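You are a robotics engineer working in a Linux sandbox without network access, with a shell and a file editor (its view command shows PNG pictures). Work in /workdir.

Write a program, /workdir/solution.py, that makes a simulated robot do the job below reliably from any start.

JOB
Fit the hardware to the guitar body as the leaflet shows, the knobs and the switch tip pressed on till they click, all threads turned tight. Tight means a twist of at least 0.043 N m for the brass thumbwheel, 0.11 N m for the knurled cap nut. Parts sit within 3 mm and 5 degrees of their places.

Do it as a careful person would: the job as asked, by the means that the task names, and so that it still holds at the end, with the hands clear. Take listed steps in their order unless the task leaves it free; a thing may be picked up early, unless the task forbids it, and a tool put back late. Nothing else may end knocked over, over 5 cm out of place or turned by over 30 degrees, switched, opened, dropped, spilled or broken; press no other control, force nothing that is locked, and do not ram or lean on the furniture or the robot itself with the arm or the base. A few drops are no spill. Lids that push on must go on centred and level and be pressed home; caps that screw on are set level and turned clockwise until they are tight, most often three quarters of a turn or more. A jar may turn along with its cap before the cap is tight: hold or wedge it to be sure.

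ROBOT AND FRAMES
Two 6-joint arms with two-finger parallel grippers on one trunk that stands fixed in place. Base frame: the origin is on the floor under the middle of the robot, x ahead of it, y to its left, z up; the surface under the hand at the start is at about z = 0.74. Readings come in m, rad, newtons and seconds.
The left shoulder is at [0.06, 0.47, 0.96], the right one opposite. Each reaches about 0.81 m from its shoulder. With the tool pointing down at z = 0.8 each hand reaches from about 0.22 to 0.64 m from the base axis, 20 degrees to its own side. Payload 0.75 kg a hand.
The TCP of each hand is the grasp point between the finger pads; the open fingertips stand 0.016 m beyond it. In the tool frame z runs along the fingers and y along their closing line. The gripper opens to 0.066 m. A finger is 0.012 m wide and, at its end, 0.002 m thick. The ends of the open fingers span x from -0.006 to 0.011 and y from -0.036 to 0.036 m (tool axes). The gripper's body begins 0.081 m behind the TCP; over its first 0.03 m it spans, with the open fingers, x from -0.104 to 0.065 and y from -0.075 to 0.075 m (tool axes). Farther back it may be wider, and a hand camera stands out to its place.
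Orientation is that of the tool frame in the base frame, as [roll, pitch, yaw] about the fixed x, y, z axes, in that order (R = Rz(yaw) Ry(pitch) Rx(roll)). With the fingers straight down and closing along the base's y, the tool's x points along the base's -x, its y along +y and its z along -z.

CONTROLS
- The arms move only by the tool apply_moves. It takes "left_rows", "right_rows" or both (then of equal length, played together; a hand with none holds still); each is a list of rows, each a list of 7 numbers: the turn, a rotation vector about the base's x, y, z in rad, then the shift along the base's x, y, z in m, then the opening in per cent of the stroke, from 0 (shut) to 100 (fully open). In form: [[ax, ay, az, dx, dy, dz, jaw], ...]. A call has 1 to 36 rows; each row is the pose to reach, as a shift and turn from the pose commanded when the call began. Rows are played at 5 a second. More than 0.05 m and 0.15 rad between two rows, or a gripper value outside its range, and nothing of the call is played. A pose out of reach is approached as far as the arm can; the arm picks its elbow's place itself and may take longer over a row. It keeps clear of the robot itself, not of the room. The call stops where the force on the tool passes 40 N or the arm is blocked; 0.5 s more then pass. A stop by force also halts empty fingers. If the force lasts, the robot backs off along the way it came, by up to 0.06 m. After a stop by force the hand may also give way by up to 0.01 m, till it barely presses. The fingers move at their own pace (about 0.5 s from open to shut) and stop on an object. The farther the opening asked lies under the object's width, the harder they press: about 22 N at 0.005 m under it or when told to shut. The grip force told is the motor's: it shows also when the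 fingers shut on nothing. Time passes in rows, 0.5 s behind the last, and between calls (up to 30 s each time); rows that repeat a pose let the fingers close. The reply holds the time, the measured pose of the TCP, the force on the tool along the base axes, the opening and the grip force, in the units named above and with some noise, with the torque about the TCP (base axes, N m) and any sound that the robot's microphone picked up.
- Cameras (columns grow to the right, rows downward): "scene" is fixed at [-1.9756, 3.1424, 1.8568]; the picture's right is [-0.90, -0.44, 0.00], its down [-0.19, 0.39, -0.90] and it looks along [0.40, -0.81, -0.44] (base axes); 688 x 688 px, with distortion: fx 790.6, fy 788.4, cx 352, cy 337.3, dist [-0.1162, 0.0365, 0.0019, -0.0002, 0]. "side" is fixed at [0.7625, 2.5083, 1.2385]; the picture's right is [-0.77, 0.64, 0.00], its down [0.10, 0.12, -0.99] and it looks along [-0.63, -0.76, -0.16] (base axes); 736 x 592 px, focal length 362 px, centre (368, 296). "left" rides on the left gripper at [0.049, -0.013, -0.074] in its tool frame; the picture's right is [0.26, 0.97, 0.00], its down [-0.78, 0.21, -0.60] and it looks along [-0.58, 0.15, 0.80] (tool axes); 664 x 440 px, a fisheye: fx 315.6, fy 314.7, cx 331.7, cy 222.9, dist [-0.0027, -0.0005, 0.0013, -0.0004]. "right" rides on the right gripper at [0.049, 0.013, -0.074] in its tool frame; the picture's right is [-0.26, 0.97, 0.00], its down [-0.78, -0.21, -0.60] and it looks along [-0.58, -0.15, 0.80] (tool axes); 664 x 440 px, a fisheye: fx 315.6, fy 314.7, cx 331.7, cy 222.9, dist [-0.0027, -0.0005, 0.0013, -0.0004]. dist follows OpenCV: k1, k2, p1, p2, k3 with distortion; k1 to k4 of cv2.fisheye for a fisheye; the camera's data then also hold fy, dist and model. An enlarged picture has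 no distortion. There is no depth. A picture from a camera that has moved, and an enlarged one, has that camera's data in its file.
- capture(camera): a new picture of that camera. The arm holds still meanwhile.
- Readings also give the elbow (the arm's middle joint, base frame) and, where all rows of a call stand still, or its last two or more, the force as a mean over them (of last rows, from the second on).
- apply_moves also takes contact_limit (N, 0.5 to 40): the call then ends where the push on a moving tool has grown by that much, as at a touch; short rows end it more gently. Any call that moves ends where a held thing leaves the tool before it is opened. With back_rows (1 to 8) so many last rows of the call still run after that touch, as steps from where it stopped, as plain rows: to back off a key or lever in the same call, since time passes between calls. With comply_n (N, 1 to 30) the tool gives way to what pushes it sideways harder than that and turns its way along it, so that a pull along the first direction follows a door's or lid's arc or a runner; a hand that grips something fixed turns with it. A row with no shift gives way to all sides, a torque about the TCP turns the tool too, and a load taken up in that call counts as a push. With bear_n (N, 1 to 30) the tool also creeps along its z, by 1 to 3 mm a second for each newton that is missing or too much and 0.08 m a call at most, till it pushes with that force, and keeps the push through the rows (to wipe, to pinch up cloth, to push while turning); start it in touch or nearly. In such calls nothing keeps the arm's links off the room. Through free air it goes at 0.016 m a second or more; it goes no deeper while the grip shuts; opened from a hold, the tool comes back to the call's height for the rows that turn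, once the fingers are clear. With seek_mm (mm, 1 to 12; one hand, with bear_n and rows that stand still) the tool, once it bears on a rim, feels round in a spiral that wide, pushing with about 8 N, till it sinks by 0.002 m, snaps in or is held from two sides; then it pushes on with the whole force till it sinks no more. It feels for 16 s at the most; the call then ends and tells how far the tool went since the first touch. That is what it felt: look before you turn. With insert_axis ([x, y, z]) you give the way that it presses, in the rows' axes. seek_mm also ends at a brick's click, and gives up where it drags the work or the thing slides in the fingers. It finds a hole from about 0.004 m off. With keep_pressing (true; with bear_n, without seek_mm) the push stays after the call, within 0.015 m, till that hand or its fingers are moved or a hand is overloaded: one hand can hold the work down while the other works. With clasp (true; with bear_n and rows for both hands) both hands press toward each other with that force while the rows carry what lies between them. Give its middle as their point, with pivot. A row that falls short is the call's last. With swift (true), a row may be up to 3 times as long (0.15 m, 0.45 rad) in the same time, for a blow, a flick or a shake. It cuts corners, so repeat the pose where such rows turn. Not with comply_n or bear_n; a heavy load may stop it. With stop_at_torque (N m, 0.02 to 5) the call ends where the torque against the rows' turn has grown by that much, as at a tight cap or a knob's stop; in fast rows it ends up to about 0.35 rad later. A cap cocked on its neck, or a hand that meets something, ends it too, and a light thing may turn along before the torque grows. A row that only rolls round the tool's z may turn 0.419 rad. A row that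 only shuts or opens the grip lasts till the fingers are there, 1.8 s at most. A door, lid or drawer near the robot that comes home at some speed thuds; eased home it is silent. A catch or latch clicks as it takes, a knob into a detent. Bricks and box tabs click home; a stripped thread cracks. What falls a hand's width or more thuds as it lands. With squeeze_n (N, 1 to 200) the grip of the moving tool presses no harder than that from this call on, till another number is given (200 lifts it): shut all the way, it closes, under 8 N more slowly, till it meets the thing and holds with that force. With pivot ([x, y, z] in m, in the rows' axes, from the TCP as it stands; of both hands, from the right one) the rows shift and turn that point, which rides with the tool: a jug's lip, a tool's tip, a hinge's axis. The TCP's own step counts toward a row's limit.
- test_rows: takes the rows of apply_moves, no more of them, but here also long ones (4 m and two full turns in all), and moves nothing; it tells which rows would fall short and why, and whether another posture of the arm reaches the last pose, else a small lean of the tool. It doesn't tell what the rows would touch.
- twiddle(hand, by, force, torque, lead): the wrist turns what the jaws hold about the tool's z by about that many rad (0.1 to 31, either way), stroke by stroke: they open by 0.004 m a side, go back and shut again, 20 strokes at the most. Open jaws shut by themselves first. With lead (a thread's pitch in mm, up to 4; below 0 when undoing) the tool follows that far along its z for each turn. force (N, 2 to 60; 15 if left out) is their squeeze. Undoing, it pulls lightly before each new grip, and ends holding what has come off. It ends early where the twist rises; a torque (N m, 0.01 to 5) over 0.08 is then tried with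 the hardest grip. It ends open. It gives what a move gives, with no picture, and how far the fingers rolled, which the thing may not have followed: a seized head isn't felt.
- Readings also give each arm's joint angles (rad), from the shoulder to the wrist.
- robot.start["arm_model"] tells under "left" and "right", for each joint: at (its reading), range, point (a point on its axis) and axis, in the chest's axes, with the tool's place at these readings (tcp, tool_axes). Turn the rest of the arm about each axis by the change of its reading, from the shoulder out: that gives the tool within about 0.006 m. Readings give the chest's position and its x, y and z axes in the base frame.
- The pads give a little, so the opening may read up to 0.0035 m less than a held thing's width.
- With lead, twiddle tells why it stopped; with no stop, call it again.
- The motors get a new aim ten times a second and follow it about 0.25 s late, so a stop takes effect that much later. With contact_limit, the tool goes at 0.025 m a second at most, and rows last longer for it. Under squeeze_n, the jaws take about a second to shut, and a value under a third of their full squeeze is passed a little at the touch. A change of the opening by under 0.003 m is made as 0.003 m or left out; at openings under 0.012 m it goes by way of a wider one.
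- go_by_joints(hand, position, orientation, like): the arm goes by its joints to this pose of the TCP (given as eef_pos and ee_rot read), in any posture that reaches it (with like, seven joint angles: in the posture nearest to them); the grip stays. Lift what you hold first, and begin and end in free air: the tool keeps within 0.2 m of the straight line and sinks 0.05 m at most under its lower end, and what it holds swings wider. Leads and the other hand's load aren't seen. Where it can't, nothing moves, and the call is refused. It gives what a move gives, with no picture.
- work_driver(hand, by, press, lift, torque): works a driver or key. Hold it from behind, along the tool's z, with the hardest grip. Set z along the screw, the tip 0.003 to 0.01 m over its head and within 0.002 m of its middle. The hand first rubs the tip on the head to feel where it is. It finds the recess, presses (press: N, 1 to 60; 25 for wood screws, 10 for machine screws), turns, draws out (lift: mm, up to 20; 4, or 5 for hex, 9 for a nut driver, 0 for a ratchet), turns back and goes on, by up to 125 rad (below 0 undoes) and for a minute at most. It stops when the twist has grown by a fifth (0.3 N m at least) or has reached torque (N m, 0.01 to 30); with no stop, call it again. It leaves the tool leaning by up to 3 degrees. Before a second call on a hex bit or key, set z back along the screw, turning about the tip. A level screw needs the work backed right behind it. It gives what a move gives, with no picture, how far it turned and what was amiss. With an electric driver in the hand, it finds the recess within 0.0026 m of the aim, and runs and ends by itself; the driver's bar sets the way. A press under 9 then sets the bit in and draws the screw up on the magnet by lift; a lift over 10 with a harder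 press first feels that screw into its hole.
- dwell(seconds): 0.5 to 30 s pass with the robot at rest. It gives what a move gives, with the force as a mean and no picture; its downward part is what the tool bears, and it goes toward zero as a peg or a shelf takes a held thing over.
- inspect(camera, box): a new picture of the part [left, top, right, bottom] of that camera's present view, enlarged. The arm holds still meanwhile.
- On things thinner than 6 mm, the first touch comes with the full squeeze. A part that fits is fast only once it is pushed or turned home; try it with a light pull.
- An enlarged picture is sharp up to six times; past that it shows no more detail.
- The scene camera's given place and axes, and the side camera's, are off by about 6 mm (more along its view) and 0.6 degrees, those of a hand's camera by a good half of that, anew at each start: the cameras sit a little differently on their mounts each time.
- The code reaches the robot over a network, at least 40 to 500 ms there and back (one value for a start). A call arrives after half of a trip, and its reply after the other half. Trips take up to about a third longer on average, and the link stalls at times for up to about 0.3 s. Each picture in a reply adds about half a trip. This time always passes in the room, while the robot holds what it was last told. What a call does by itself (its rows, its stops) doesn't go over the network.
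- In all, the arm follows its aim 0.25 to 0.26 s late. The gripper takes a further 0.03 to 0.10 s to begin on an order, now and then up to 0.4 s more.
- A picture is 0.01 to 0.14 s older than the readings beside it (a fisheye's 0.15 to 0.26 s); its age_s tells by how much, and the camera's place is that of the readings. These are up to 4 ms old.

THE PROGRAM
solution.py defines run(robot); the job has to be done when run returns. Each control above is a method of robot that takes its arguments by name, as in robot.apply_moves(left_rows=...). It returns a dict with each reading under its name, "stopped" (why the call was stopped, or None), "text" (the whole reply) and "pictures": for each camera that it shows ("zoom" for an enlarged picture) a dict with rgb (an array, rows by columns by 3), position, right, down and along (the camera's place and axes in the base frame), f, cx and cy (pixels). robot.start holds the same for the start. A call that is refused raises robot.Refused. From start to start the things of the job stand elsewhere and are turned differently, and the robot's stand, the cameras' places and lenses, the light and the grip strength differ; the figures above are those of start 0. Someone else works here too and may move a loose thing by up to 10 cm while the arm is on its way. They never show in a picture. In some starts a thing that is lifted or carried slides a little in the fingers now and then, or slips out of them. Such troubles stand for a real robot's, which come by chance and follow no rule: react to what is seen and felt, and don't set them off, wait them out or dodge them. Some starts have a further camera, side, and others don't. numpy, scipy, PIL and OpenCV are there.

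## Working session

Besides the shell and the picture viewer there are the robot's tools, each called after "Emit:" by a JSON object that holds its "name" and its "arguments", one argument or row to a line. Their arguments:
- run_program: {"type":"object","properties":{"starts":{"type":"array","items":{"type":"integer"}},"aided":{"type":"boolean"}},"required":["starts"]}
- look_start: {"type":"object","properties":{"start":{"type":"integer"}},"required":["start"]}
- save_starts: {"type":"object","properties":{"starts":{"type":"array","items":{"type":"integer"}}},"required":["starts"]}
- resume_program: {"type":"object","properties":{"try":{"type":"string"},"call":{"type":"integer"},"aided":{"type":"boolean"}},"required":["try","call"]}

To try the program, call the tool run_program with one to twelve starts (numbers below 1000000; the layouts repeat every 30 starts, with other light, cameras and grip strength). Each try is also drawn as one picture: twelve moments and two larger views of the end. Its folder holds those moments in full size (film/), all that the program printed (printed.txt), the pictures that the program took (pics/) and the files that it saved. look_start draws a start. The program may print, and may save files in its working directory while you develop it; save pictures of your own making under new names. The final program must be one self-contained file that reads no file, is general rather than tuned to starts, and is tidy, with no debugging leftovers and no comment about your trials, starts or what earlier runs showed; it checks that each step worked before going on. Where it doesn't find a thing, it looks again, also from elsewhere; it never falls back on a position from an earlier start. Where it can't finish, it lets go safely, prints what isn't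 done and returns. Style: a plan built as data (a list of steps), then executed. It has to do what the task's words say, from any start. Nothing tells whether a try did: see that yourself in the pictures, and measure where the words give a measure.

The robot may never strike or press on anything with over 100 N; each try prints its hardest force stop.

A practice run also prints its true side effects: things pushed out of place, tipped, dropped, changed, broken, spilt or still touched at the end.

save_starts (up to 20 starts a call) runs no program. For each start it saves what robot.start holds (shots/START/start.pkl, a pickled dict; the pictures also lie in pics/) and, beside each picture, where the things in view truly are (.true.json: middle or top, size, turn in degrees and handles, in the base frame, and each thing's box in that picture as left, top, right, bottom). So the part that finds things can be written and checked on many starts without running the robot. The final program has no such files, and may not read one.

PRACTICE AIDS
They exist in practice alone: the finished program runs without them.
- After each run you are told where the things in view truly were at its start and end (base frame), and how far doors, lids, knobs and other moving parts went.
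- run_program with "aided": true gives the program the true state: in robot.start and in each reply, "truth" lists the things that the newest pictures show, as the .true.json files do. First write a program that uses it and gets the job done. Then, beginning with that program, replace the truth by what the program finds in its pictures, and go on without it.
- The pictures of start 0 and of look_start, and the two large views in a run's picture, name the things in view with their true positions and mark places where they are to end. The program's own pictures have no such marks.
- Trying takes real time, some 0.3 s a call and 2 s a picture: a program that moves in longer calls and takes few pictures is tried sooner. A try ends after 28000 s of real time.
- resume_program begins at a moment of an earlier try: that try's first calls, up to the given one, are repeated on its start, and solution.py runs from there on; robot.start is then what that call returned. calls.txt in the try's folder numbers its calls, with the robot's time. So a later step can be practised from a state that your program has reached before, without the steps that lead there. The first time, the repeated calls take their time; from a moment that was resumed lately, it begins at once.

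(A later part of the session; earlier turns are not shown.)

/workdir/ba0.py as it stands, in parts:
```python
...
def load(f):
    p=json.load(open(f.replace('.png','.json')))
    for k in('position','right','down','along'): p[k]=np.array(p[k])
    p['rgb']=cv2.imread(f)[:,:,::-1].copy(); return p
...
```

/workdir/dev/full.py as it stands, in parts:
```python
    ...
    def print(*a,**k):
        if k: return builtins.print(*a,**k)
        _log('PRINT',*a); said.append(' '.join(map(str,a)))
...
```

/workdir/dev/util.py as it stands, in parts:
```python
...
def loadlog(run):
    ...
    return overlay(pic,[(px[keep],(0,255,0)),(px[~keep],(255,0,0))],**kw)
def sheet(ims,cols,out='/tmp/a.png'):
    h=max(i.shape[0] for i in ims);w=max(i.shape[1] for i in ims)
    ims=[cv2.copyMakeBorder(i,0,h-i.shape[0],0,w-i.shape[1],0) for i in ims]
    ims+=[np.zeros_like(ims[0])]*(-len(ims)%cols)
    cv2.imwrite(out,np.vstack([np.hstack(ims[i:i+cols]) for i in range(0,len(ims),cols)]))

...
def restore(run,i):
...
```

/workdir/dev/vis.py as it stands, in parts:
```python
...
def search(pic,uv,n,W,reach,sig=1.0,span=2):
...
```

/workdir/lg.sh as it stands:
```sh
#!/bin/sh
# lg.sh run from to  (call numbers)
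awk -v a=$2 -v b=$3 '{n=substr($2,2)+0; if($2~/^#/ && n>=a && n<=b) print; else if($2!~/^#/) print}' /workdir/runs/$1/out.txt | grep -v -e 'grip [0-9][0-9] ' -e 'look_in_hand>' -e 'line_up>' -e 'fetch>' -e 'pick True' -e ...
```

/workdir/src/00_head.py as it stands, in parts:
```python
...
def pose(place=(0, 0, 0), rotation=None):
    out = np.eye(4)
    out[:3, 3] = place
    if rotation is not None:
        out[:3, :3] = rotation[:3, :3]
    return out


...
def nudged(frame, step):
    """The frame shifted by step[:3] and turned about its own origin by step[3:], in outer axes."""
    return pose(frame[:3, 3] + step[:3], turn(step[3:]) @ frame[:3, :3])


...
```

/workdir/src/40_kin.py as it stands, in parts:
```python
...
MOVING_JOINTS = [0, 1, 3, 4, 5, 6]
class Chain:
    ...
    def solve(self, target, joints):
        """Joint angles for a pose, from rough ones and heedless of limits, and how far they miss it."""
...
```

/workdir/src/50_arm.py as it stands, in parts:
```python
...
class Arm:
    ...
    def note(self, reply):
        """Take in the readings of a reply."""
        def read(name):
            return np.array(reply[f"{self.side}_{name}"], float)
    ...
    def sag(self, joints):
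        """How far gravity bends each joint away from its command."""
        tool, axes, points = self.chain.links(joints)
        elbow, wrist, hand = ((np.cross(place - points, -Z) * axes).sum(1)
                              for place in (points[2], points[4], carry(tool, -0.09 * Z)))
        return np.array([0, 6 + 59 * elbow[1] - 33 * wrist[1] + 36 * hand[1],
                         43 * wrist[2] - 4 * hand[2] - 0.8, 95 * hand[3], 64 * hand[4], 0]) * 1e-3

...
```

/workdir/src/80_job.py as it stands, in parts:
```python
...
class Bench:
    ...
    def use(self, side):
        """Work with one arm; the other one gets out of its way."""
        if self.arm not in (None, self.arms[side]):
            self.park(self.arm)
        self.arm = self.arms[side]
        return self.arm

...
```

```bash
cd /workdir && cat > t44.py <<'EOF'
import re,glob,sys,pickle,numpy as np
np.set_printoptions(precision=1,suppress=True,linewidth=200)
rows=[]
for f in sorted(glob.glob('runs/019*/out.txt')+glob.glob('runs/020*/out.txt')):
    L=[l for l in pickle.load(open(f.replace('out.txt','log.pkl'),'rb')) if l[0]!='note']
    step=None;state=0
    for l in open(f):
        m=re.search(r'STEP (\d+)',l)
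        if m: step=int(m.group(1))
        m=re.match(r'\s*\S+ #(\d+)',l)
        if not m: continue
        n=int(m.group(1)); side='left' if step in(4,5,8,9) else 'right'
        if 'glance' in l and 'held in G' in l and step not in (6,7): state=1; ms=[]
        elif state==1 and 'move miss' in l: ms.append([float(v) for v in re.search(r'miss \[([^\]]*)\]',l).group(1).split()])
        elif state==1 and 'depth_in' in l: state=2
        elif state==2 and 'grip 0' in l:
            state=0; P=np.array([L[k][2][side+'_eef_pos'] for k in (n-1,n,n+1)])*1000
            rows.append((step,f.split('/')[1][2:],L[n][2][side+'_joint angles'][3],len(ms)-1,np.array(ms[:-1])[:,2],P[1]-P[0],P[2]-P[1]))
for r in sorted(rows,key=lambda r:(r[0],r[2])):
    if r[0] in(4,5,8,9): print(r[0],r[1],'elbow %.2f'%r[2],*r[4:])
EOF
python3 t44.py
```

```text
4 0_start21 elbow 0.56 [-0.4] [ 0.1  0.  -0.1] [0. 0. 0.]
4 0_start20 elbow 0.58 [-2.1 -0.2 -0.6  1.2  1.3  0.8] [-0.1  0.1  1.6] [-0.1 -0.6  2.8]
4 0_start12 elbow 0.60 [-0.3] [-0.3 -0.1  1.3] [-0.9  0.6 -1. ]
4 9_start26 elbow 0.60 [0.5] [-0.2  0.4  0.9] [ 0.1  0.  -2.6]
4 0_start6 elbow 0.60 [ 4.   2.3  2.8 -7.   6.5 -0.6] [-0.3  0.4  3.1] [ 0.9 -0.4 -1.5]
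4 0_start13 elbow 0.60 [ 5.5  4.  -4.9  3.8 -2.7 -1.6] [ 1.2 -0.9  4.8] [ 0.5 -1.3  2.4]
4 9_start0 elbow 0.63 [ 3.8  3.9  2.1 -0.1 -0.2] [-0.1  0.2  0.1] [0.  0.3 1.7]
4 9_start7 elbow 0.64 [ 1.4  3.5  1.5 -0.7 -0.7] [ 0.1 -0.1  3.3] [ 0.3 -0.4  1.9]
4 0_start7 elbow 0.64 [-0.5  0.6  3.5 -0.2] [ 0.1 -0.4  1.5] [ 1.1 -0.7  3.3]
4 0_start10 elbow 0.64 [-0.8 -0.8 -1.6  3.6 -0.6 -0.3] [ 0.2 -0.1  0. ] [0.1 0.8 1.7]
4 9_start5 elbow 0.64 [ 0.4 -2.   3.9  2.1 -1.8 -1.7] [ 0.2 -0.4  0.2] [ 0.2  0.  -0.8]
4 0_start2 elbow 0.65 [-1.3 -1.1 -1.8  1. ] [-0.2  0.2  0. ] [ 0.2 -0.2  1. ]
4 9_start2 elbow 0.65 [ 0.3  0.1 -0.2  0.2  2.   1.8] [-0.4  0.5  0.7] [ 0.7 -0.3  0.8]
4 9_start8 elbow 0.68 [ 2.4  2.7  2.4  1.6  1.5 -0.6] [-0.1  0.   1.8] [ 0.8 -1.5  2.7]
4 9_start29 elbow 0.68 [ 2.3 -2.8 -3.9  1.8 -1.4] [0.  0.1 0. ] [ 0.9 -0.5  0. ]
4 9_start4 elbow 0.73 [-0.1  3.6  0.4  0.3  0.4  0.3] [ 0.   0.3 -0.4] [-0.6  0.2  0.3]
4 0_start24 elbow 1.18 [-0.8 -0.8 -0.8 -0.2] [ 0.2 -0.3  0. ] [0.3 0.  0.1]
4 9_start3 elbow 1.25 [-0.6 -0.8  1.8 -0.2] [0.  0.1 0. ] [0.  0.1 0.2]
4 0_start17 elbow 1.28 [ 0.7  0.9 -1.2  0.4] [-0.1  0.1  0.2] [0.3 0.3 0.4]
4 0_start3 elbow 1.30 [-0.6  0.8] [0.  0.1 0. ] [0.  0.  0.1]
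5 0_start6 elbow 0.54 [0.9] [ 0.2 -0.7  0.2] [-0.3  0.6 -4.8]
5 0_start12 elbow 0.57 [-1.2  1.2 -0.3 -0.3 -1.7  1.1] [-0.2  0.2  2.2] [ 0.  -0.3 -3.7]
5 9_start26 elbow 0.59 [ 0.6  1.2 -1.8  4.5 -2.3  5.7] [0.2 0.  3.7] [ 0.8 -1.2 -0.1]
5 0_start10 elbow 0.61 [ 2.5  0.5  0.9  3.2  2.7 -3.4] [-0.1  0.7 -1.7] [-0.7  1.1 -4.5]
5 9_start2 elbow 0.66 [1.7 4.1 3.5 3.2 3.  0.8] [-0.3  0.3 -1. ] [ 0.1 -0.1  0.3]
5 0_start3 elbow 0.66 [3.9 2.  1.1] [0.  0.1 2.5] [ 0.2 -0.4  0.1]
5 0_start2 elbow 0.67 [-2.7  1.5  2.3  0.9  1.2  2.8] [-0.3 -0.2  0. ] [ 0.2 -1.8  4.2]
5 9_start3 elbow 0.67 [ 1.7  4.3 -4.   0.8  0.4  2.1] [ 0.3 -0.1 -1.7] [ 0.  -0.1  0.2]
5 9_start29 elbow 0.68 [-0.9] [-0.4  0.2  0.4] [ 0.2 -1.1  2.3]
5 9_start8 elbow 0.68 [ 6.7 -2.3 -1.7  1.3 -0.4  0.3] [0.3 0.2 0.8] [0.2 0.2 0. ]
5 9_start0 elbow 0.70 [-0.2  1.3  3.7  2.1 -1.4] [ 0.1  0.  -0.6] [ 0.3 -0.4  2.8]
5 0_start2 elbow 0.70 [-2.3  2.3 -0.3  4.9  3.  -4.2] [-0.4  0.2  0.2] [-0.2 -0.2  0. ]
5 0_start24 elbow 0.71 [ 5.  -3.3  4.8 -6.   4.4 -2.5] [-0.1  0.8 -0.9] [ 0.1 -0.2  0.3]
5 0_start17 elbow 0.71 [-0.4  1.7  2.5  2.6  2.6  1.3] [-0.3  0.1  1.9] [ 0.9 -0.3  3.1]
5 0_start7 elbow 0.72 [ 3.5  2.5 -0.7] [-0.3  0.2  0. ] [-0.2 -0.2  0.1]
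5 0_start21 elbow 0.72 [-0.3 -0.1  0.1] [ 0.   0.  -0.1] [-0.1  0.9  0.1]
5 0_start17 elbow 0.72 [-3.9  0.7 -3.7  4.   2.4 -1.6] [ 0.4  0.4 -0.1] [ 0.1 -0.8 -0.8]
5 0_start20 elbow 0.74 [-1.7 -1.8  0.6] [-0.1  0.3 -0.2] [ 0.   0.6 -2.4]
5 9_start4 elbow 0.74 [ 1.1 -0.6 -0.5  2.8  0.4] [-0.1 -0.2  1.2] [ 0.  -0.7  0.4]
5 9_start5 elbow 0.75 [0.1 4.7 1.5 0.5] [-0.1  0.2  0.1] [-0.2 -0.6  0.3]
5 9_start7 elbow 0.81 [0.3 1. ] [-0.1  0.  -0.1] [0.4 0.2 0. ]
5 0_start10 elbow 1.06 [1.  3.4 0.2 0.2 0.8 0.8] [0.2 0.  0.1] [ 0.1 -1.7  0.5]
8 9_start5 elbow 0.71 [0.7 0.4 0.5] [0.  0.1 1.3] [0.5 0.2 0.4]
8 9_start26 elbow 0.79 [2.9 1.2] [-0.2  0.1  0.4] [0.4 0.2 1.3]
8 0_start12 elbow 0.82 [ 1.7  3.  -0.6  3.6  2.8  0.3] [ 0.5 -0.8  3.1] [ 0.5 -0.6  2.9]
8 9_start3 elbow 0.83 [ 0.8  3.8  0.9  0.6 -0.7 -0.8] [-0.1 -0.4  1.3] [ 0.1 -0.1  0.1]
8 9_start29 elbow 0.83 [0.4 3.4 1.4] [ 0.   0.6 -0.6] [-0.9 -0.2  0.5]
8 0_start3 elbow 0.83 [ 0.6 -0.9 -0.8  1.2  0.5 -1. ] [ 0.2 -0.3  0. ] [ 0.2 -0.8  0. ]
8 0_start12 elbow 0.84 [-0.1] [ 0.8 -0.3  1.5] [ 1.6 -0.8  2.1]
8 0_start10 elbow 0.85 [0.6 1.4] [-0.7 -0.1 -0.7] [ 0.1 -0.4  0.2]
8 0_start2 elbow 0.86 [ 0.8 -1.7  2.4  1.9  0.3 -3.8] [-0.1  0.4 -0.2] [ 0.5 -0.1  1.4]
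8 0_start21 elbow 0.87 [ 1.4  1.7  1.6 -0.3  3.6  1.2] [ 0.4 -0.5  0.9] [ 0.5 -0.7  1.8]
8 9_start8 elbow 0.87 [ 0.8 -0.4] [-0.1  0.   2.5] [-0.1  0.3  0. ]
8 9_start8 elbow 0.88 [-0.   1.4 -1.6  0.1] [ 0.3 -0.3  0.1] [ 0.7 -0.9 -0.4]
8 9_start7 elbow 0.89 [3.2 4.1 2.  0.8 0.9 0.7] [0.5 0.1 1.8] [-0.1 -0.4  0.2]
8 0_start17 elbow 0.89 [ 1.6  1.7 -1.7  2.3 -1.5 -1.6] [-0.2 -0.3 -1.3] [ 0.7 -0.7  0. ]
8 0_start7 elbow 0.89 [1.  2.9 0.6] [0.1 0.1 0.4] [-0.3  0.2  0.2]
8 0_start20 elbow 0.90 [0.9 1.4] [ 0.2 -0.2 -0.5] [ 0.1 -0.2  0.7]
8 0_start6 elbow 0.90 [ 1.   1.6 -1.1  0.8] [-0.9  0.6 -0.8] [-0.1 -0.2  0. ]
8 0_start24 elbow 0.93 [ 0.8  2.7  2.3  0.2  0.2 -0.9] [-0.6  0.7 -1.7] [-0.1 -0.1  0. ]
8 9_start0 elbow 1.23 [1.4 0.8 0.5] [-0.4  0.4 -0.2] [0.  0.1 0. ]
8 9_start4 elbow 1.29 [ 1.4  1.5  1.4  0.4 -0.  -0.3] [-0.4  0.  -0.3] [ 0.2 -0.6  0.5]
9 0_start12 elbow 0.53 [ 2.7 -0.3  4.5 -3.4  4.4  0.6] [-0.2  0.1 -1.1] [-0.6  0.2 -0.6]
9 0_start10 elbow 0.53 [ 0.4  4.   0.1 -2.2 -2.3  3.6] [-0.1  0.3  0. ] [ 0.2 -0.6  2.3]
9 0_start3 elbow 0.58 [ 0.4 -0.3  1.3  1.9  1.6  2.7] [-0.1  0.  -0.7] [ 0.4  0.  -1.2]
9 0_start24 elbow 0.60 [0.3 5.  0.7 3.8 1.4 1.3] [0.1 0.  2.4] [ 0.1 -0.5  0. ]
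9 0_start2 elbow 0.61 [-0.] [ 0.2 -0.2 -0.4] [ 0.   0.3 -1.1]
9 0_start17 elbow 0.67 [0.2 1.5 1.5 4.  1.9 1.1] [0.  0.  0.2] [-0.1  0.3  2.3]
9 0_start7 elbow 0.70 [ 0.   1.5  3.4 -2.4 -0.6  2.5] [ 0.1 -0.1  1.2] [ 0.4 -0.9  3.8]
9 0_start20 elbow 0.74 [ 0.3 -0.5 -2.  -0.2] [ 0.1 -0.1 -1.6] [-0.1 -0.2  0.6]
9 0_start21 elbow 0.74 [ 0.4  0.7  3.3  2.8  1.1 -3.1] [ 0.   0.  -0.3] [ 0.4 -0.8  0.2]
9 9_start26 elbow 0.82 [ 3.8  4.5  2.9 -1.1 -1.1 -0.3] [-0.1  0.  -2.8] [ 0.5 -0.8  0.4]
9 9_start0 elbow 0.83 [ 1.7  2.  -4.4  0.2  0.1 -0.7] [-0.1  0.  -0.4] [0.4 0.1 0.1]
9 9_start5 elbow 0.84 [-0.1  3.3  3.7  0.3 -0.2  0.2] [ 0.  -0.1 -0.1] [-0.3  0.1  2.1]
9 9_start3 elbow 0.85 [0.3] [0.  0.1 0.3] [0.5 0.4 0.2]
9 9_start8 elbow 0.87 [ 0.2  0.2  0.6  0.7 -0.7  0.7] [-0.1  0.   0.5] [ 0.2 -0.2  1.1]
9 9_start29 elbow 0.87 [2.7 1.3] [-0.2  0.1  0. ] [0.1 0.4 1.1]
9 9_start4 elbow 0.91 [ 0.4  1.5  1.7  2.5  2.1 -1.2] [-0.1 -0.1 -0.2] [0.1 0.  0.2]
9 0_start6 elbow 1.05 [1.2] [-0.1  0.1  0. ] [0.4 0.2 0.1]
```

```bash
cd /workdir && cat > t45.py <<'EOF'
exec(open('dev/util.py').read())
rows=[]
for run in sorted(os.path.basename(r) for r in glob.glob('runs/020*')):
    B=restore(run,0); L=[l for l in loadlog(run) if l[0]!='note']
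    for side,arm in B.arms.items():
        cmd=None; prev=None
        for i in range(1,len(L)):
            name,kw,r=L[i]
            if side+'_joint angles' not in r: continue
            if name=='go_by_joints' and kw['hand']==side: cmd=pose(kw['position'],Rotation.from_euler('xyz',kw['orientation']).as_matrix()); n=0
            elif side+'_rows' in kw and cmd is not None:
                row=kw[side+'_rows'][-1]; cmd=nudged(cmd,np.r_[row[3:6],row[:3]]); n=len(kw[side+'_rows'])
            else: continue
            if r['stopped']: cmd=None; prev=None; continue
            arm.note(r); q,m=arm.chain.solve(cmd,arm.joints)
            if prev is not None: rows.append(dict(run=run,side=side,i=i,n=n,q=arm.joints.copy(),c=q,sag=arm.sag(arm.joints),dq=arm.joints-prev[0],dc=q-prev[1],F=arm.force,cmd=cmd,read=arm.reading,raw=np.array(r[side+'_joint angles'])[MOVING_JOINTS]))
            prev=(arm.joints.copy(),q)
pickle.dump(rows,open('cmds.pkl','wb'))
EOF
OMP_NUM_THREADS=1 python3 t45.py; cat > t46.py <<'EOF'
import pickle,numpy as np,matplotlib; matplotlib.use('Agg'); import matplotlib.pyplot as plt
R=pickle.load(open('cmds.pkl','rb'))
fig,ax=plt.subplots(2,3,figsize=(15,9))
for k,j in enumerate((1,2,4)):
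  for s,side in enumerate(('left','right')):
    S=[r for r in R if r['side']==side and r['n']>0]
    e=np.array([(r['c']-r['q']+r['sag'])[j] for r in S])*1000; el=np.array([r['q'][2] for r in S]); dq=np.array([r['dq'][j] for r in S])*1000
    ax[s,k].scatter(el,e,c=np.where(dq>4,'r',np.where(dq<-4,'b','k')),s=4); ax[s,k].set_ylim(-40,40); ax[s,k].set_title(f'{side} joint {j}'); ax[s,k].grid()
plt.tight_layout(); plt.savefig('/tmp/a.png',dpi=80)
EOF
python3 t46.py
```

```text
Traceback (most recent call last):
  File "/workdir/t46.py", line 1, in <module>
    import pickle,numpy as np,matplotlib; matplotlib.use('Agg'); import matplotlib.pyplot as plt
    ^^^^^^^^^^^^^^^^^^^^^^^^^^^^^^^^^^^^
ModuleNotFoundError: No module named 'matplotlib'
```

```bash
cd /workdir && cat > t46.py <<'EOF'
import pickle,numpy as np
np.set_printoptions(precision=1,suppress=True,linewidth=200)
R=pickle.load(open('cmds.pkl','rb'))
for j in (1,2,4):
  for side in('left','right'):
    print('joint',j,side)
    for lo,hi in((0,.55),(.55,.7),(.7,.85),(.85,1),(1,1.3),(1.3,3)):
        S=[r for r in R if r['side']==side and r['n']>0 and lo<r['q'][2]<hi]
        if len(S)<10: continue
        e=np.array([(r['c']-r['q']+r['sag'])[j] for r in S])*1000; dq=np.array([r['dq'][j] for r in S])*1000
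        f=lambda m:'%5.1f±%4.1f(%4d)'%(e[m].mean(),e[m].std(),m.sum()) if m.sum() else '-'
        print('  ',lo,hi,'up',f(dq>4),'down',f(dq<-4),'still',f(abs(dq)<1.5))
# calls with an unchanged command
for lo,hi in((0,.7),(.7,1),(1,3)):
    S=[r for r in R if r['n']>0 and abs(r['dc']).max()<.002 and lo<r['q'][2]<hi]
    print(lo,hi,len(S),np.array([r['dq'] for r in S]).std(0)*1000)
EOF
python3 t46.py
```

```text
joint 1 left
   0 0.55 up   6.2±11.2(  31) down   4.5±17.8(  52) still  -0.3±13.6(  22)
   0.55 0.7 up  10.8± 9.7(  70) down  -7.4±13.7(  70) still  -1.5± 9.3(  77)
   0.7 0.85 up  14.7± 4.5(  60) down -13.6± 8.7(  37) still  -1.1± 7.5(  60)
   0.85 1 up  14.9± 5.8(  58) down -17.9± 5.3(  21) still  -3.9± 8.3(  48)
   1 1.3 up  12.2± 5.1(  47) down -16.9± 3.8(  33) still  -1.0± 6.7(  37)
   1.3 3 up  12.8± 3.5( 215) down -12.8± 3.8( 152) still   1.0± 3.8( 118)
joint 1 right
   0.55 0.7 up   9.9± 7.6(  12) down -11.9±10.3(  18) still  -2.1± 9.6(   8)
   0.7 0.85 up  16.0± 6.6(  75) down -14.1± 8.6(  47) still   3.5±14.4(  55)
   0.85 1 up  16.3± 6.5(  74) down -12.0±11.7(  46) still   2.4±11.9(  76)
   1 1.3 up  14.9± 4.5(  82) down -14.6± 3.8(  53) still   0.1±19.4(  75)
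   1.3 3 up  13.0± 4.5( 658) down -11.6± 4.9( 434) still   0.1± 6.7(1571)
joint 2 left
   0 0.55 up   1.8±11.7(  34) down -15.1±25.2(  81) still   3.5± 6.9(   6)
   0.55 0.7 up  -0.3±12.1( 119) down  -4.2±13.1( 101) still  -0.8±11.1(  32)
   0.7 0.85 up   1.5± 9.3(  70) down  -5.7±11.3(  66) still  -1.5±12.2(  34)
   0.85 1 up   2.9± 8.8(  61) down  -4.1± 8.8(  38) still  -4.0± 7.3(  17)
   1 1.3 up   7.0± 4.9(  43) down  -5.4± 6.1(  38) still   0.5± 5.9(  23)
   1.3 3 up   5.2± 5.0( 136) down  -7.2± 4.6( 172) still  -1.1± 4.5( 136)
joint 2 right
   0.55 0.7 up   7.1±14.4(  14) down  -4.9±18.9(  22) still   0.8± 5.3(   4)
   0.7 0.85 up   4.0±10.1(  73) down  -4.5± 9.3(  73) still  -1.1±10.3(  40)
   0.85 1 up   3.8±10.9(  99) down  -5.3± 8.7(  64) still  -1.5± 7.9(  30)
   1 1.3 up   5.0± 6.8(  83) down  -6.1± 7.5(  70) still   0.4± 6.2(  42)
   1.3 3 up   5.4± 5.5( 606) down  -6.0± 5.1( 516) still   0.4± 4.1(1201)
joint 4 left
   0 0.55 up   8.1±15.1(  72) down   1.0± 8.2(  35) still  -2.5± 5.0(   7)
   0.55 0.7 up  -1.1± 8.7(  97) down   1.8± 8.1( 137) still  -0.7± 5.4(  21)
   0.7 0.85 up   0.4± 7.1(  63) down   0.0± 6.5(  86) still  -0.2± 6.2(  20)
   0.85 1 up  -0.7± 5.2(  38) down  -1.2± 6.2(  69) still   1.4± 4.3(  14)
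   1 1.3 up   0.4± 4.3(  39) down  -1.5± 4.5(  56) still  -0.5± 2.3(  13)
   1.3 3 up   2.6± 5.4( 170) down  -1.7± 4.5( 221) still  -0.4± 2.1(  69)
joint 4 right
   0.55 0.7 up   2.0±11.9(  21) down  -3.8± 8.0(  17) still  -0.9± 1.9(   4)
   0.7 0.85 up  -0.9± 6.9(  76) down  -1.2± 7.3(  89) still   0.6± 6.5(  24)
   0.85 1 up   0.5± 6.5(  64) down  -0.8± 7.1( 111) still  -0.5± 4.6(  25)
   1 1.3 up   0.0± 6.2(  77) down  -2.3± 5.8(  98) still  -1.0± 3.0(  21)
   1.3 3 up   0.7± 4.9( 680) down  -1.5± 5.9( 981) still   0.1± 3.8( 615)
0 0.7 5 [0.4 1.3 5.5 1.4 5.6 0.6]
0.7 1 22 [0.4 1.6 5.4 1.9 5.7 0.9]
1 3 92 [0.8 1.9 2.4 2.8 4.  2.8]
```

```bash
cd /workdir && for r in runs/019_* runs/020_*; do awk -v r=${r#runs/0} '/STEP/{s=$5} (s==4||s==5||s==8||s==9) && /pick>/{g=$0; sub(/.*pick> /,"",g)} (s==4||s==5||s==8||s==9) && /glance.*held in G/{h=$0; sub(/.*held in G/,"",h); print s,r,g,h}' $r/out.txt; done | sed 's/  */ /g' | sort -s -k1,1n | grep -e '^[45] ' | cut -c1-170
```

```text
4 19_start0 left bridge lean 8 twist 180 off 0 [ -0.7 -54.8 41.3] tilt 0.2 yaw 179.1 true [ 1.8 -54.2 43. ] ttilt 0 tyaw -91
4 19_start2 left bridge lean 8 twist 180 off 0 [ -3.9 -51. 36.9] tilt 0.2 yaw 179.4 true [ -2.2 -50.2 38. ] ttilt 0 tyaw -91
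4 19_start26 left bridge lean 8 twist 0 off 0 [ 0.9 -48.7 42.4] tilt 0.2 yaw -0.3 true [ 4.8 -48.2 44. ] ttilt 1 tyaw -90
4 19_start29 left bridge lean 8 twist 0 off 0 [ 1.3 -46. 42.9] tilt 0.2 yaw 0.3 true [ 3.9 -45.2 44. ] ttilt 0 tyaw -90
4 19_start3 left bridge lean 29 twist 180 off 8 [ -0.7 -44.8 38.2] tilt 0.4 yaw -179.9 true [ 5.9 -44.4 40. ] ttilt 1 tyaw 90
4 19_start3 left bridge lean 29 twist 180 off 8 [ -1.3 -47.1 38.2] tilt 0.8 yaw 180.0 true [ 4.8 -46.3 40. ] ttilt 1 tyaw 90
4 19_start3 left bridge lean 29 twist 180 off 8 [ 1.2 -46.4 40.6] tilt 1.2 yaw -179.5 true [ 4.8 -46.3 42. ] ttilt 1 tyaw 90
4 19_start4 left bridge lean 8 twist 180 off 0 [ -0.7 -47.1 42.7] tilt 0.2 yaw 179.9 true [ 0.9 -46.4 44. ] ttilt 0 tyaw 90
4 19_start5 left bridge lean 8 twist 180 off 0 [ -0.7 -47.1 41.8] tilt 1.4 yaw 179.9 true [ 1. -46.8 43. ] ttilt 1 tyaw 90
4 19_start7 left bridge lean 8 twist 180 off 0 [ 0. -46.7 39. ] tilt 0.6 yaw -179.8 true [ 2.8 -47.1 40. ] ttilt 0 tyaw -90
4 19_start8 left bridge lean 8 twist 0 off 0 [ -0. -48.5 39.5] tilt 0.4 yaw 0.1 true [ 3.4 -47.9 41. ] ttilt 0 tyaw -90
4 20_start10 left bridge lean 8 twist 0 off 0 [ -1.8 -46.2 39. ] tilt 0.1 yaw 0.2 true [ 0.4 -45. 40. ] ttilt 0 tyaw -90
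4 20_start12 left bridge lean 8 twist 180 off 0 [ -1.4 -46.9 39.3] tilt 0.4 yaw -179.7 true [ 0.9 -45.8 41. ] ttilt 0 tyaw 90
4 20_start13 left bridge lean 8 twist 180 off 0 [ -1.3 -48.4 33.1] tilt 0.9 yaw 179.9 true [ 1.7 -47.2 34. ] ttilt 1 tyaw 90
4 20_start17 left bridge lean 29 twist 180 off 0 [ -2.5 -45.5 42.3] tilt 0.3 yaw 179.9 true [ 0.9 -44.4 44. ] ttilt 1 tyaw 90
4 20_start2 left bridge lean 8 twist 180 off 0 [ -0.3 -44.5 40.9] tilt 0.4 yaw -179.8 true [ 2.8 -43.5 42. ] ttilt 0 tyaw -89
4 20_start20 left bridge lean 8 twist 180 off 0 [ -1.6 -47.5 42.3] tilt 0.2 yaw -180.0 true [ 2.1 -46.3 44. ] ttilt 0 tyaw -90
4 20_start21 left bridge lean 8 twist 0 off 0 [ -1.2 -44.9 41.1] tilt 0.2 yaw 0.3 true [ 2.1 -44.9 43. ] ttilt 0 tyaw 90
4 20_start24 left bridge lean -25 twist 180 off 0 [ 1. -46.5 41.1] tilt 0.3 yaw -0.0 true [ 3.7 -46.6 44. ] ttilt 2 tyaw -90
4 20_start3 left bridge lean 29 twist 180 off 8 [ -0.1 -45.5 41.6] tilt 0.3 yaw -180.0 true [ 2.3 -44.4 43. ] ttilt 0 tyaw 90
4 20_start6 left bridge lean 8 twist 0 off 0 [ 3.1 -45.4 42.4] tilt 0.1 yaw 0.2 true [ 6.5 -45.2 44. ] ttilt 1 tyaw 90
4 20_start7 left bridge lean -8 twist 180 off 0 [ -2.2 -46.3 42.8] tilt 0.7 yaw 0.0 true [ 0.3 -47.1 44. ] ttilt 1 tyaw 90
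5 19_start0 left tailpiece lean 15 twist 180 off 0 [ -1.1 -94.1 45.1] tilt 0.7 yaw 179.6 true [ 2. -93.4 47. ] ttilt 1 tyaw -90
5 19_start2 left tailpiece lean 15 twist 0 off 0 [ 1.7 -93.5 45.4] tilt 0.4 yaw 0.1 true [ 3.9 -92.7 47. ] ttilt 0 tyaw -91
5 19_start26 left tailpiece lean 15 twist 0 off 0 [ -3.8 -92.4 45.4] tilt 0.6 yaw 0.1 true [ 0.8 -91.3 47. ] ttilt 1 tyaw -90
5 19_start29 left tailpiece lean 15 twist 180 off 0 [ -0.2 -94.1 46.4] tilt 0.2 yaw 179.9 true [ 3.4 -93.2 48. ] ttilt 0 tyaw -90
5 19_start3 left tailpiece lean 15 twist 180 off 0 [ 0.9 -93.4 42.6] tilt 0.5 yaw -179.8 true [ 2.8 -93.5 44. ] ttilt 0 tyaw 90
5 19_start4 left tailpiece lean 15 twist 180 off 0 [ 0. -92.8 48.7] tilt 0.1 yaw -180.0 true [ 3.1 -92.4 51. ] ttilt 1 tyaw -90
5 19_start5 left tailpiece lean 15 twist 180 off 0 [ -0.4 -94.5 48.6] tilt 0.3 yaw -179.9 true [ 1.8 -93.8 50. ] ttilt 1 tyaw -90
5 19_start7 left tailpiece lean 15 twist 180 off 0 [ -1.3 -93.7 47.5] tilt 0.5 yaw 179.8 true [ 1.4 -93.7 49. ] ttilt 0 tyaw 89
5 19_start8 left tailpiece lean 15 twist 180 off 0 [ 0.8 -91.8 41.7] tilt 0.4 yaw 179.9 true [ 4.4 -91.2 44. ] ttilt 0 tyaw -90
5 20_start10 left tailpiece lean 29 twist 180 off 0 [ -1.2 -92.2 43. ] tilt 1.2 yaw -179.6 true [ 1.5 -90.7 44. ] ttilt 1 tyaw -90
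5 20_start10 left tailpiece lean 15 twist 0 off 0 [ -1.1 -93.3 50.2] tilt 0.9 yaw 0.2 true [ 1.2 -92.1 52. ] ttilt 0 tyaw -90
5 20_start12 left tailpiece lean 15 twist 0 off 0 [ -3. -92.9 39.7] tilt 0.5 yaw -0.1 true [ -1.1 -92.4 40. ] ttilt 1 tyaw -91
5 20_start17 left tailpiece lean 15 twist 180 off 0 [ -2.1 -92.2 43.2] tilt 0.2 yaw -179.9 true [ 1.9 -91.8 45. ] ttilt 0 tyaw -90
5 20_start17 left tailpiece lean 15 twist 0 off 0 [ -0. -94.7 47.9] tilt 1.0 yaw 0.5 true [ 3.7 -94.3 50. ] ttilt 0 tyaw -89
5 20_start2 left tailpiece lean 15 twist 0 off 0 [ -1.6 -92.3 42.4] tilt 0.1 yaw 0.0 true [ 2.2 -91.5 44. ] ttilt 1 tyaw -90
5 20_start2 left tailpiece lean 15 twist 0 off 0 [ -0.4 -95.6 50.4] tilt 1.5 yaw 0.7 true [ 3.1 -94.6 52. ] ttilt 0 tyaw -89
5 20_start20 left tailpiece lean 15 twist 180 off 0 [ -0.3 -94.7 45.5] tilt 1.0 yaw -179.6 true [ 3.5 -94.4 47. ] ttilt 0 tyaw -89
5 20_start21 left tailpiece lean 15 twist 180 off 0 [ -2.8 -92.8 45.1] tilt 0.4 yaw -179.8 true [ 0.7 -93. 47. ] ttilt 0 tyaw 90
5 20_start24 left tailpiece lean 15 twist 180 off 0 [ 0.3 -93.1 40.7] tilt 0.9 yaw 179.7 true [ 4.2 -92.6 42. ] ttilt 1 tyaw 90
5 20_start3 left tailpiece lean 15 twist 180 off 0 [ 1.9 -92. 45.4] tilt 0.3 yaw -179.8 true [ 3.4 -90.7 47. ] ttilt 0 tyaw 90
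5 20_start6 left tailpiece lean -15 twist 180 off 0 [ -2.8 -92.6 39.4] tilt 0.5 yaw -0.2 true [ -0.8 -92.1 40. ] ttilt 2 tyaw 90
5 20_start7 left tailpiece lean 15 twist 180 off 0 [ 0.2 -94.8 45.4] tilt 0.4 yaw -179.9 true [ 3.7 -95.2 47. ] ttilt 0 tyaw 90
```

```bash
cd /workdir && cat > t47.py <<'EOF'
import re,glob,sys,pickle,numpy as np
np.set_printoptions(precision=1,suppress=True,linewidth=200)
from collections import defaultdict
D=defaultdict(list)
for f in sorted(glob.glob('runs/019*/out.txt')+glob.glob('runs/020*/out.txt')):
    L=[l for l in pickle.load(open(f.replace('out.txt','log.pkl'),'rb')) if l[0]!='note']
    step=None;cur=None
    for l in open(f):
        m=re.search(r'STEP (\d+)',l)
        if m: step=int(m.group(1))
        m=re.match(r'\s*\S+ #(\d+)',l)
        if not m: continue
        n=int(m.group(1)); side='left' if step in(4,5,8,9) else 'right'
        if 'line_up>' in l: cur=[f.split('/')[1][2:]]; D[step].append(cur)
        if ' rub ' in l and step not in(6,7):
            d=(np.array(L[n][2][side+'_eef_pos'])-L[n-1][2][side+'_eef_pos'])*1000
            cur.append('<%.1f>'%np.hypot(*d[:2]))
        m=re.search(r'depth_in (\S+)',l)
        if m: cur.append(m.group(1))
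for s in sorted(D):
    print('step',s)
    for c in D[s]:
        if any('<' in x for x in c): print('  ',' '.join(c)[:230])
EOF
python3 t47.py; ./lg.sh 019_start0 0 2000 | awk '/STEP 10/{f=1} /STEP 11/{f=0} f' | tail -32
```

```text
step 2
   9_start8 1.2 <1.0> 6.1 14.4
   0_start21 1.0 <0.3> 6.0 14.5
   0_start3 0.5 <0.1> 4.0 13.5
   0_start6 2.0 <0.3> 4.8 14.7
step 3
   9_start0 1.2 <0.9> 5.4 14.0
   9_start2 1.5 <0.4> 5.7 13.0
   9_start3 1.5 <0.2> 2.0 <0.4> 5.1 14.4
   0_start12 2.0 <0.9> 6.0 14.4
   0_start3 2.0 <0.6> 5.5 14.1
step 4
   9_start26 -0.6 <1.2> 0.5 <0.7> 7.6 9.9
   9_start3 -0.0 <1.9> 0.2 <1.2> 0.1 <0.5> 0.1
   9_start3 -0.4 <2.0> -0.5 <1.5> -0.5 <0.9> -0.5
   0_start13 5.3 7.1 <4.0>
step 5
   9_start2 4.2 15.8 <0.1>
   9_start5 0.6 <0.6> 2.8 19.3
   0_start10 1.1 <0.6> 5.2 19.0
   0_start24 0.7 <1.5> 8.6 18.4
step 6
step 7
step 8
   9_start26 1.3 <0.4> 5.3 12.5
step 9
   9_start26 2.6 <0.9> 4.6 11.2
   9_start5 2.4 <0.5> 5.6 12.1
   0_start17 3.3 7.1 <0.7>
   0_start3 5.4 8.1 <0.4>
step 10
   9_start4 1.0 <0.1> 4.7 9.3
   0_start12 1.1 <1.3> 5.9 9.7
   0_start17 0.8 <2.1> 1.0 <0.4> 1.0 <1.0> 0.9
   0_start17 0.4 <2.4> 0.3 <0.3> 0.3 <0.9> 0.5
   0_start17 0.8 <0.3> 0.8 <1.3> 2.7 <0.6> 6.8 9.9
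   0_start20 0.4 <0.3> 0.6 <0.9> 0.5 <1.9> 0.6
   0_start20 0.6 <2.7> 0.5 <0.9> 0.5 <0.0> 0.5
   0_start20 1.0 <0.3> 1.0 <1.3> 2.2 <0.6> 7.2 9.5
   0_start21 2.5 <0.3> 5.8 10.3
   0_start3 2.7 <0.8> 6.1 10.7
step 11
step 12
   0_start2 1.5 <0.2> 1.4 <0.2> 1.8 <0.1> 1.5
   0_start21 2.5 <0.5> 2.5 <0.0> 2.6 <0.4> 2.2
   0_start21 2.1 <0.2> 2.1 <0.2> 2.2 <0.1> 1.9
   0_start21 0.3 <3.1> -0.5 <1.0> -0.4 <1.7> 2.3
   0_start21 1.0 <0.4> 0.6 <0.1> 0.9 <0.1> 0.9
   0_start21 0.8 <0.5> 1.2 <0.1> 0.8 <0.2> 1.0
   0_start21 1.4 <2.1> -0.1 <1.8> 2.4 <0.3> 2.4
   0_start21 2.1 <0.8> 0.9 <0.0> 2.1 <0.1> 2.2
   0_start21 -1.1 <1.2> -1.1 <2.3> 0.7 <0.0> 1.4
   0_start21 -0.4 <0.1> 1.3 <0.1> 1.4 <0.1> 1.5
   0_start21 1.7 <0.3> 1.3 <0.2> 1.2 <0.4> 1.4
   0_start21 0.4 <0.3> 0.9 <2.6> 0.1 <2.3> 1.9
   0_start21 1.0 <0.3> 1.5 <0.3> 1.7 <0.2> 1.8
   0_start21 -1.0 <0.7> -0.9 <0.8> 0.7 <0.1> 1.6
   0_start21 -0.6 <0.1> -0.3 <0.3> 1.7 <0.1> 1.5
   0_start21 -1.4 <1.1> 0.8 <0.1> 1.0 <0.1> 1.1
   0_start24 2.6 <0.6> 2.9 4.8
   0_start6 0.9 <1.1> 2.7 <0.0> 3.1 4.5
#675 glance_at_guitar [0. 1.3 1.3] [-0.1 -0.2 0.3] place [400.1 -21.5] 322.7 true [399.2 -21.4] -37 held in G [-106.6 -52.5 40.1] tilt 0.5 yaw 89.7 true [-104.8 -52.2 41. ] ttilt 1 tyaw 217
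#676 move miss [-0.2 0.3 0.6] z 817.4 F [-1.1 -0.8 0.8]
#677 move miss [-0.6 0.2 0.2] z 808.9 F [ 0.2 -0.7 1.7]
#677 depth_in 5.7
#678 move miss [-0.7 -0. -1.2] z 805.2 F [-0.9 -3.3 1.7]
#678 depth_in 9.3
#678 push_till_click> 
#679 move miss [-0.7 -0.1 -8. ] z 803.9 F [-2. -4.2 12.3]
#680 move miss [ -1.2 -1.2 -13.3] z 802.2 F [-2.6 -5.5 15.5]
#681 move miss [ -1.7 -3.1 -14.1] z 797.1 F [-2.3 -2.4 15.9]
#682 grip 0 -> F [-0.4 1.1 2.5]
#682 push_till_click False
#683 grip 0 -> F [-1.3 -2. -0.6]
#687 logerr Traceback (most recent call last):
 File "solution.py", line 2255, in new
 s=after(r,*a,**k)
TypeError: _glance() takes 2 positional arguments but 3 were given

#688 look_at_seat off [0.5 0.1 1.1] tilt 0.6 m0.95 | true off [2.6 0.6] foot 4 tilt 0
#690 grip 0 -> F [-0.3 -1.3 -0.5]
#695 push_till_click> 
#696 move miss [-0.6 -1.2 -8.9] z 817.7 F [-1.7 -3.6 13.6]
#697 move miss [ -0.7 -1.3 -14.9] z 816.7 F [-4.5 -9.8 18.9] T [-0.3, 0.13, -0.03] w 0.0 heard: snap
#698 grip 0 -> F [-1. -1.8 0. ]
#698 push_till_click True
#701 logerr Traceback (most recent call last):
 File "solution.py", line 2255, in new
 s=after(r,*a,**k)
TypeError: _glance() takes 2 positional arguments but 3 were given

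#702 look_at_seat off [ 0.3 -0.2 -0.1] tilt 0.3 m1.00 | true off [2.6 0.6] foot 3 tilt 0
#702 PRINT done: knob onto the first shaft
```

```bash
cd /workdir && for r in runs/019_* runs/020_*; do awk -v r=${r#runs/0} '/slipped/{print r, substr(prev,1,110); print "     ",$0; n=2} n>0 && /examine [a-zN]/{print "          ",$0; n--} {if($0~/>|move miss|grip/) prev=$0}' $r/out.txt; done | sed 's/  */ /g' | cut -c1-170
```

```text
19_start8 487.2 #287 grip 0 -> F [-2.1 0.6 0. ] T [0.04, 0.07, -0.05] w 17.3 
 489.2 #288 PRINT tailpiece onto the studs: the tailpiece slipped out of the fingers
 529.6 #317 examine tailpiece [726.8 359.9 743.8] tilt 0 head 132 m1.36 | err [-3.2 7.9 -3.2] ttilt 0 tyaw -139.0
 560.9 #337 examine tailpiece [388.5 355.3 744.9] tilt 1 head 161 m1.40 | err [-1.5 4.3 -2.1] ttilt 0 tyaw -110.0
19_start8 646.9 #386 move miss [ 0.9 -1.1 -0.8] z 931.9 F [-1. -0.4 -2.2] T [-0.04, -0.04, 0.03] w 16.3 
 659.1 #390 PRINT cap nut onto the near stud: the cap nut slipped out of the fingers
 677.8 #404 examine cap nut [ 461.3 -451.8 747. ] tilt 0 head 0 m0.77 | err [ 4.3 4.2 -0. ] ttilt 0 tyaw -156.0
 852.3 #494 examine cap nut [ 390.4 -342.2 746.8] tilt 0 head 0 m0.82 | err [ 3.4 3.8 -0.2] ttilt 0 tyaw 22.0
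20_start10 871.1 #541 line_up> 
 872.8 #542 PRINT cream pickup into the neck cavity: the cream pickup slipped out of the fingers
 905.3 #570 examine cream pickup [378.4 417.5 750.7] tilt 0 head 8 m1.38 | err [ 6.4 -1.5 -2.3] ttilt 0 tyaw -81.0
 934.3 #596 examine black pickup [481.3 243.4 750.2] tilt 1 head 26 m1.03 | err [ 4.3 -3.6 -2.8] ttilt 0 tyaw -63.0
20_start10 1152.5 #758 line_up> 
 1154.0 #759 PRINT switch tip onto the lever: the switch tip slipped out of the fingers
 1189.9 #787 examine switch tip [ 421.6 -401.4 747.3] tilt 0 head 0 m1.00 | err [-0.4 -2.4 -0.7] ttilt 0 tyaw -87.0
20_start13 520.2 #265 grip 0 -> F [ 1.5 0.2 -0.3] T [0.0, 0.0, -0.03] w 13.1 
 521.9 #266 PRINT bridge onto the posts: the bridge slipped out of the fingers
 568.3 #295 examine bridge [422.7 428.3 745. ] tilt 1 head 167 m1.42 | err [-7.3 3.3 -2. ] ttilt 0 tyaw 76.0
 627.7 #334 examine None
20_start20 1098.9 #669 move miss [ 4.7 7.5 49. ] z 855.1 F [-2.8 -1.3 -9.6] T [-0.12, -0.2, 0.01] w 17.8 stopped in
 1100.2 #670 PRINT knob onto the first shaft: the knob slipped out of the fingers
 1135.0 #689 examine knob [ 771. -392.1 748.3] tilt 1 head 0 m0.95 | err [ 1. -8.1 0.3] ttilt 0 tyaw -93.0
20_start20 1146.4 #698 put_down> 
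 1148.4 #699 PRINT knob onto the first shaft: the knob slipped out of the fingers
20_start9 136.8 #99 move miss [ 1.1 0.7 -1.3] z 891.3 F [ 0.2 0.1 -2.5] T [0.05, -0.08, -0.02] w 19.4 
 139.5 #101 PRINT thumbwheel onto the near post: the thumbwheel slipped out of the fingers
 154.2 #115 examine thumbwheel [ 441.4 -292.9 759.8] tilt 1 head 0 m1.06 | err [1.4 3.1 0.8] ttilt 0 tyaw 87.0
 313.7 #215 examine thumbwheel [258.5 50.5 743.4] tilt 1 head 0 m0.99 | err [0.5 2.5 0.4] ttilt 0 tyaw -91.0
```

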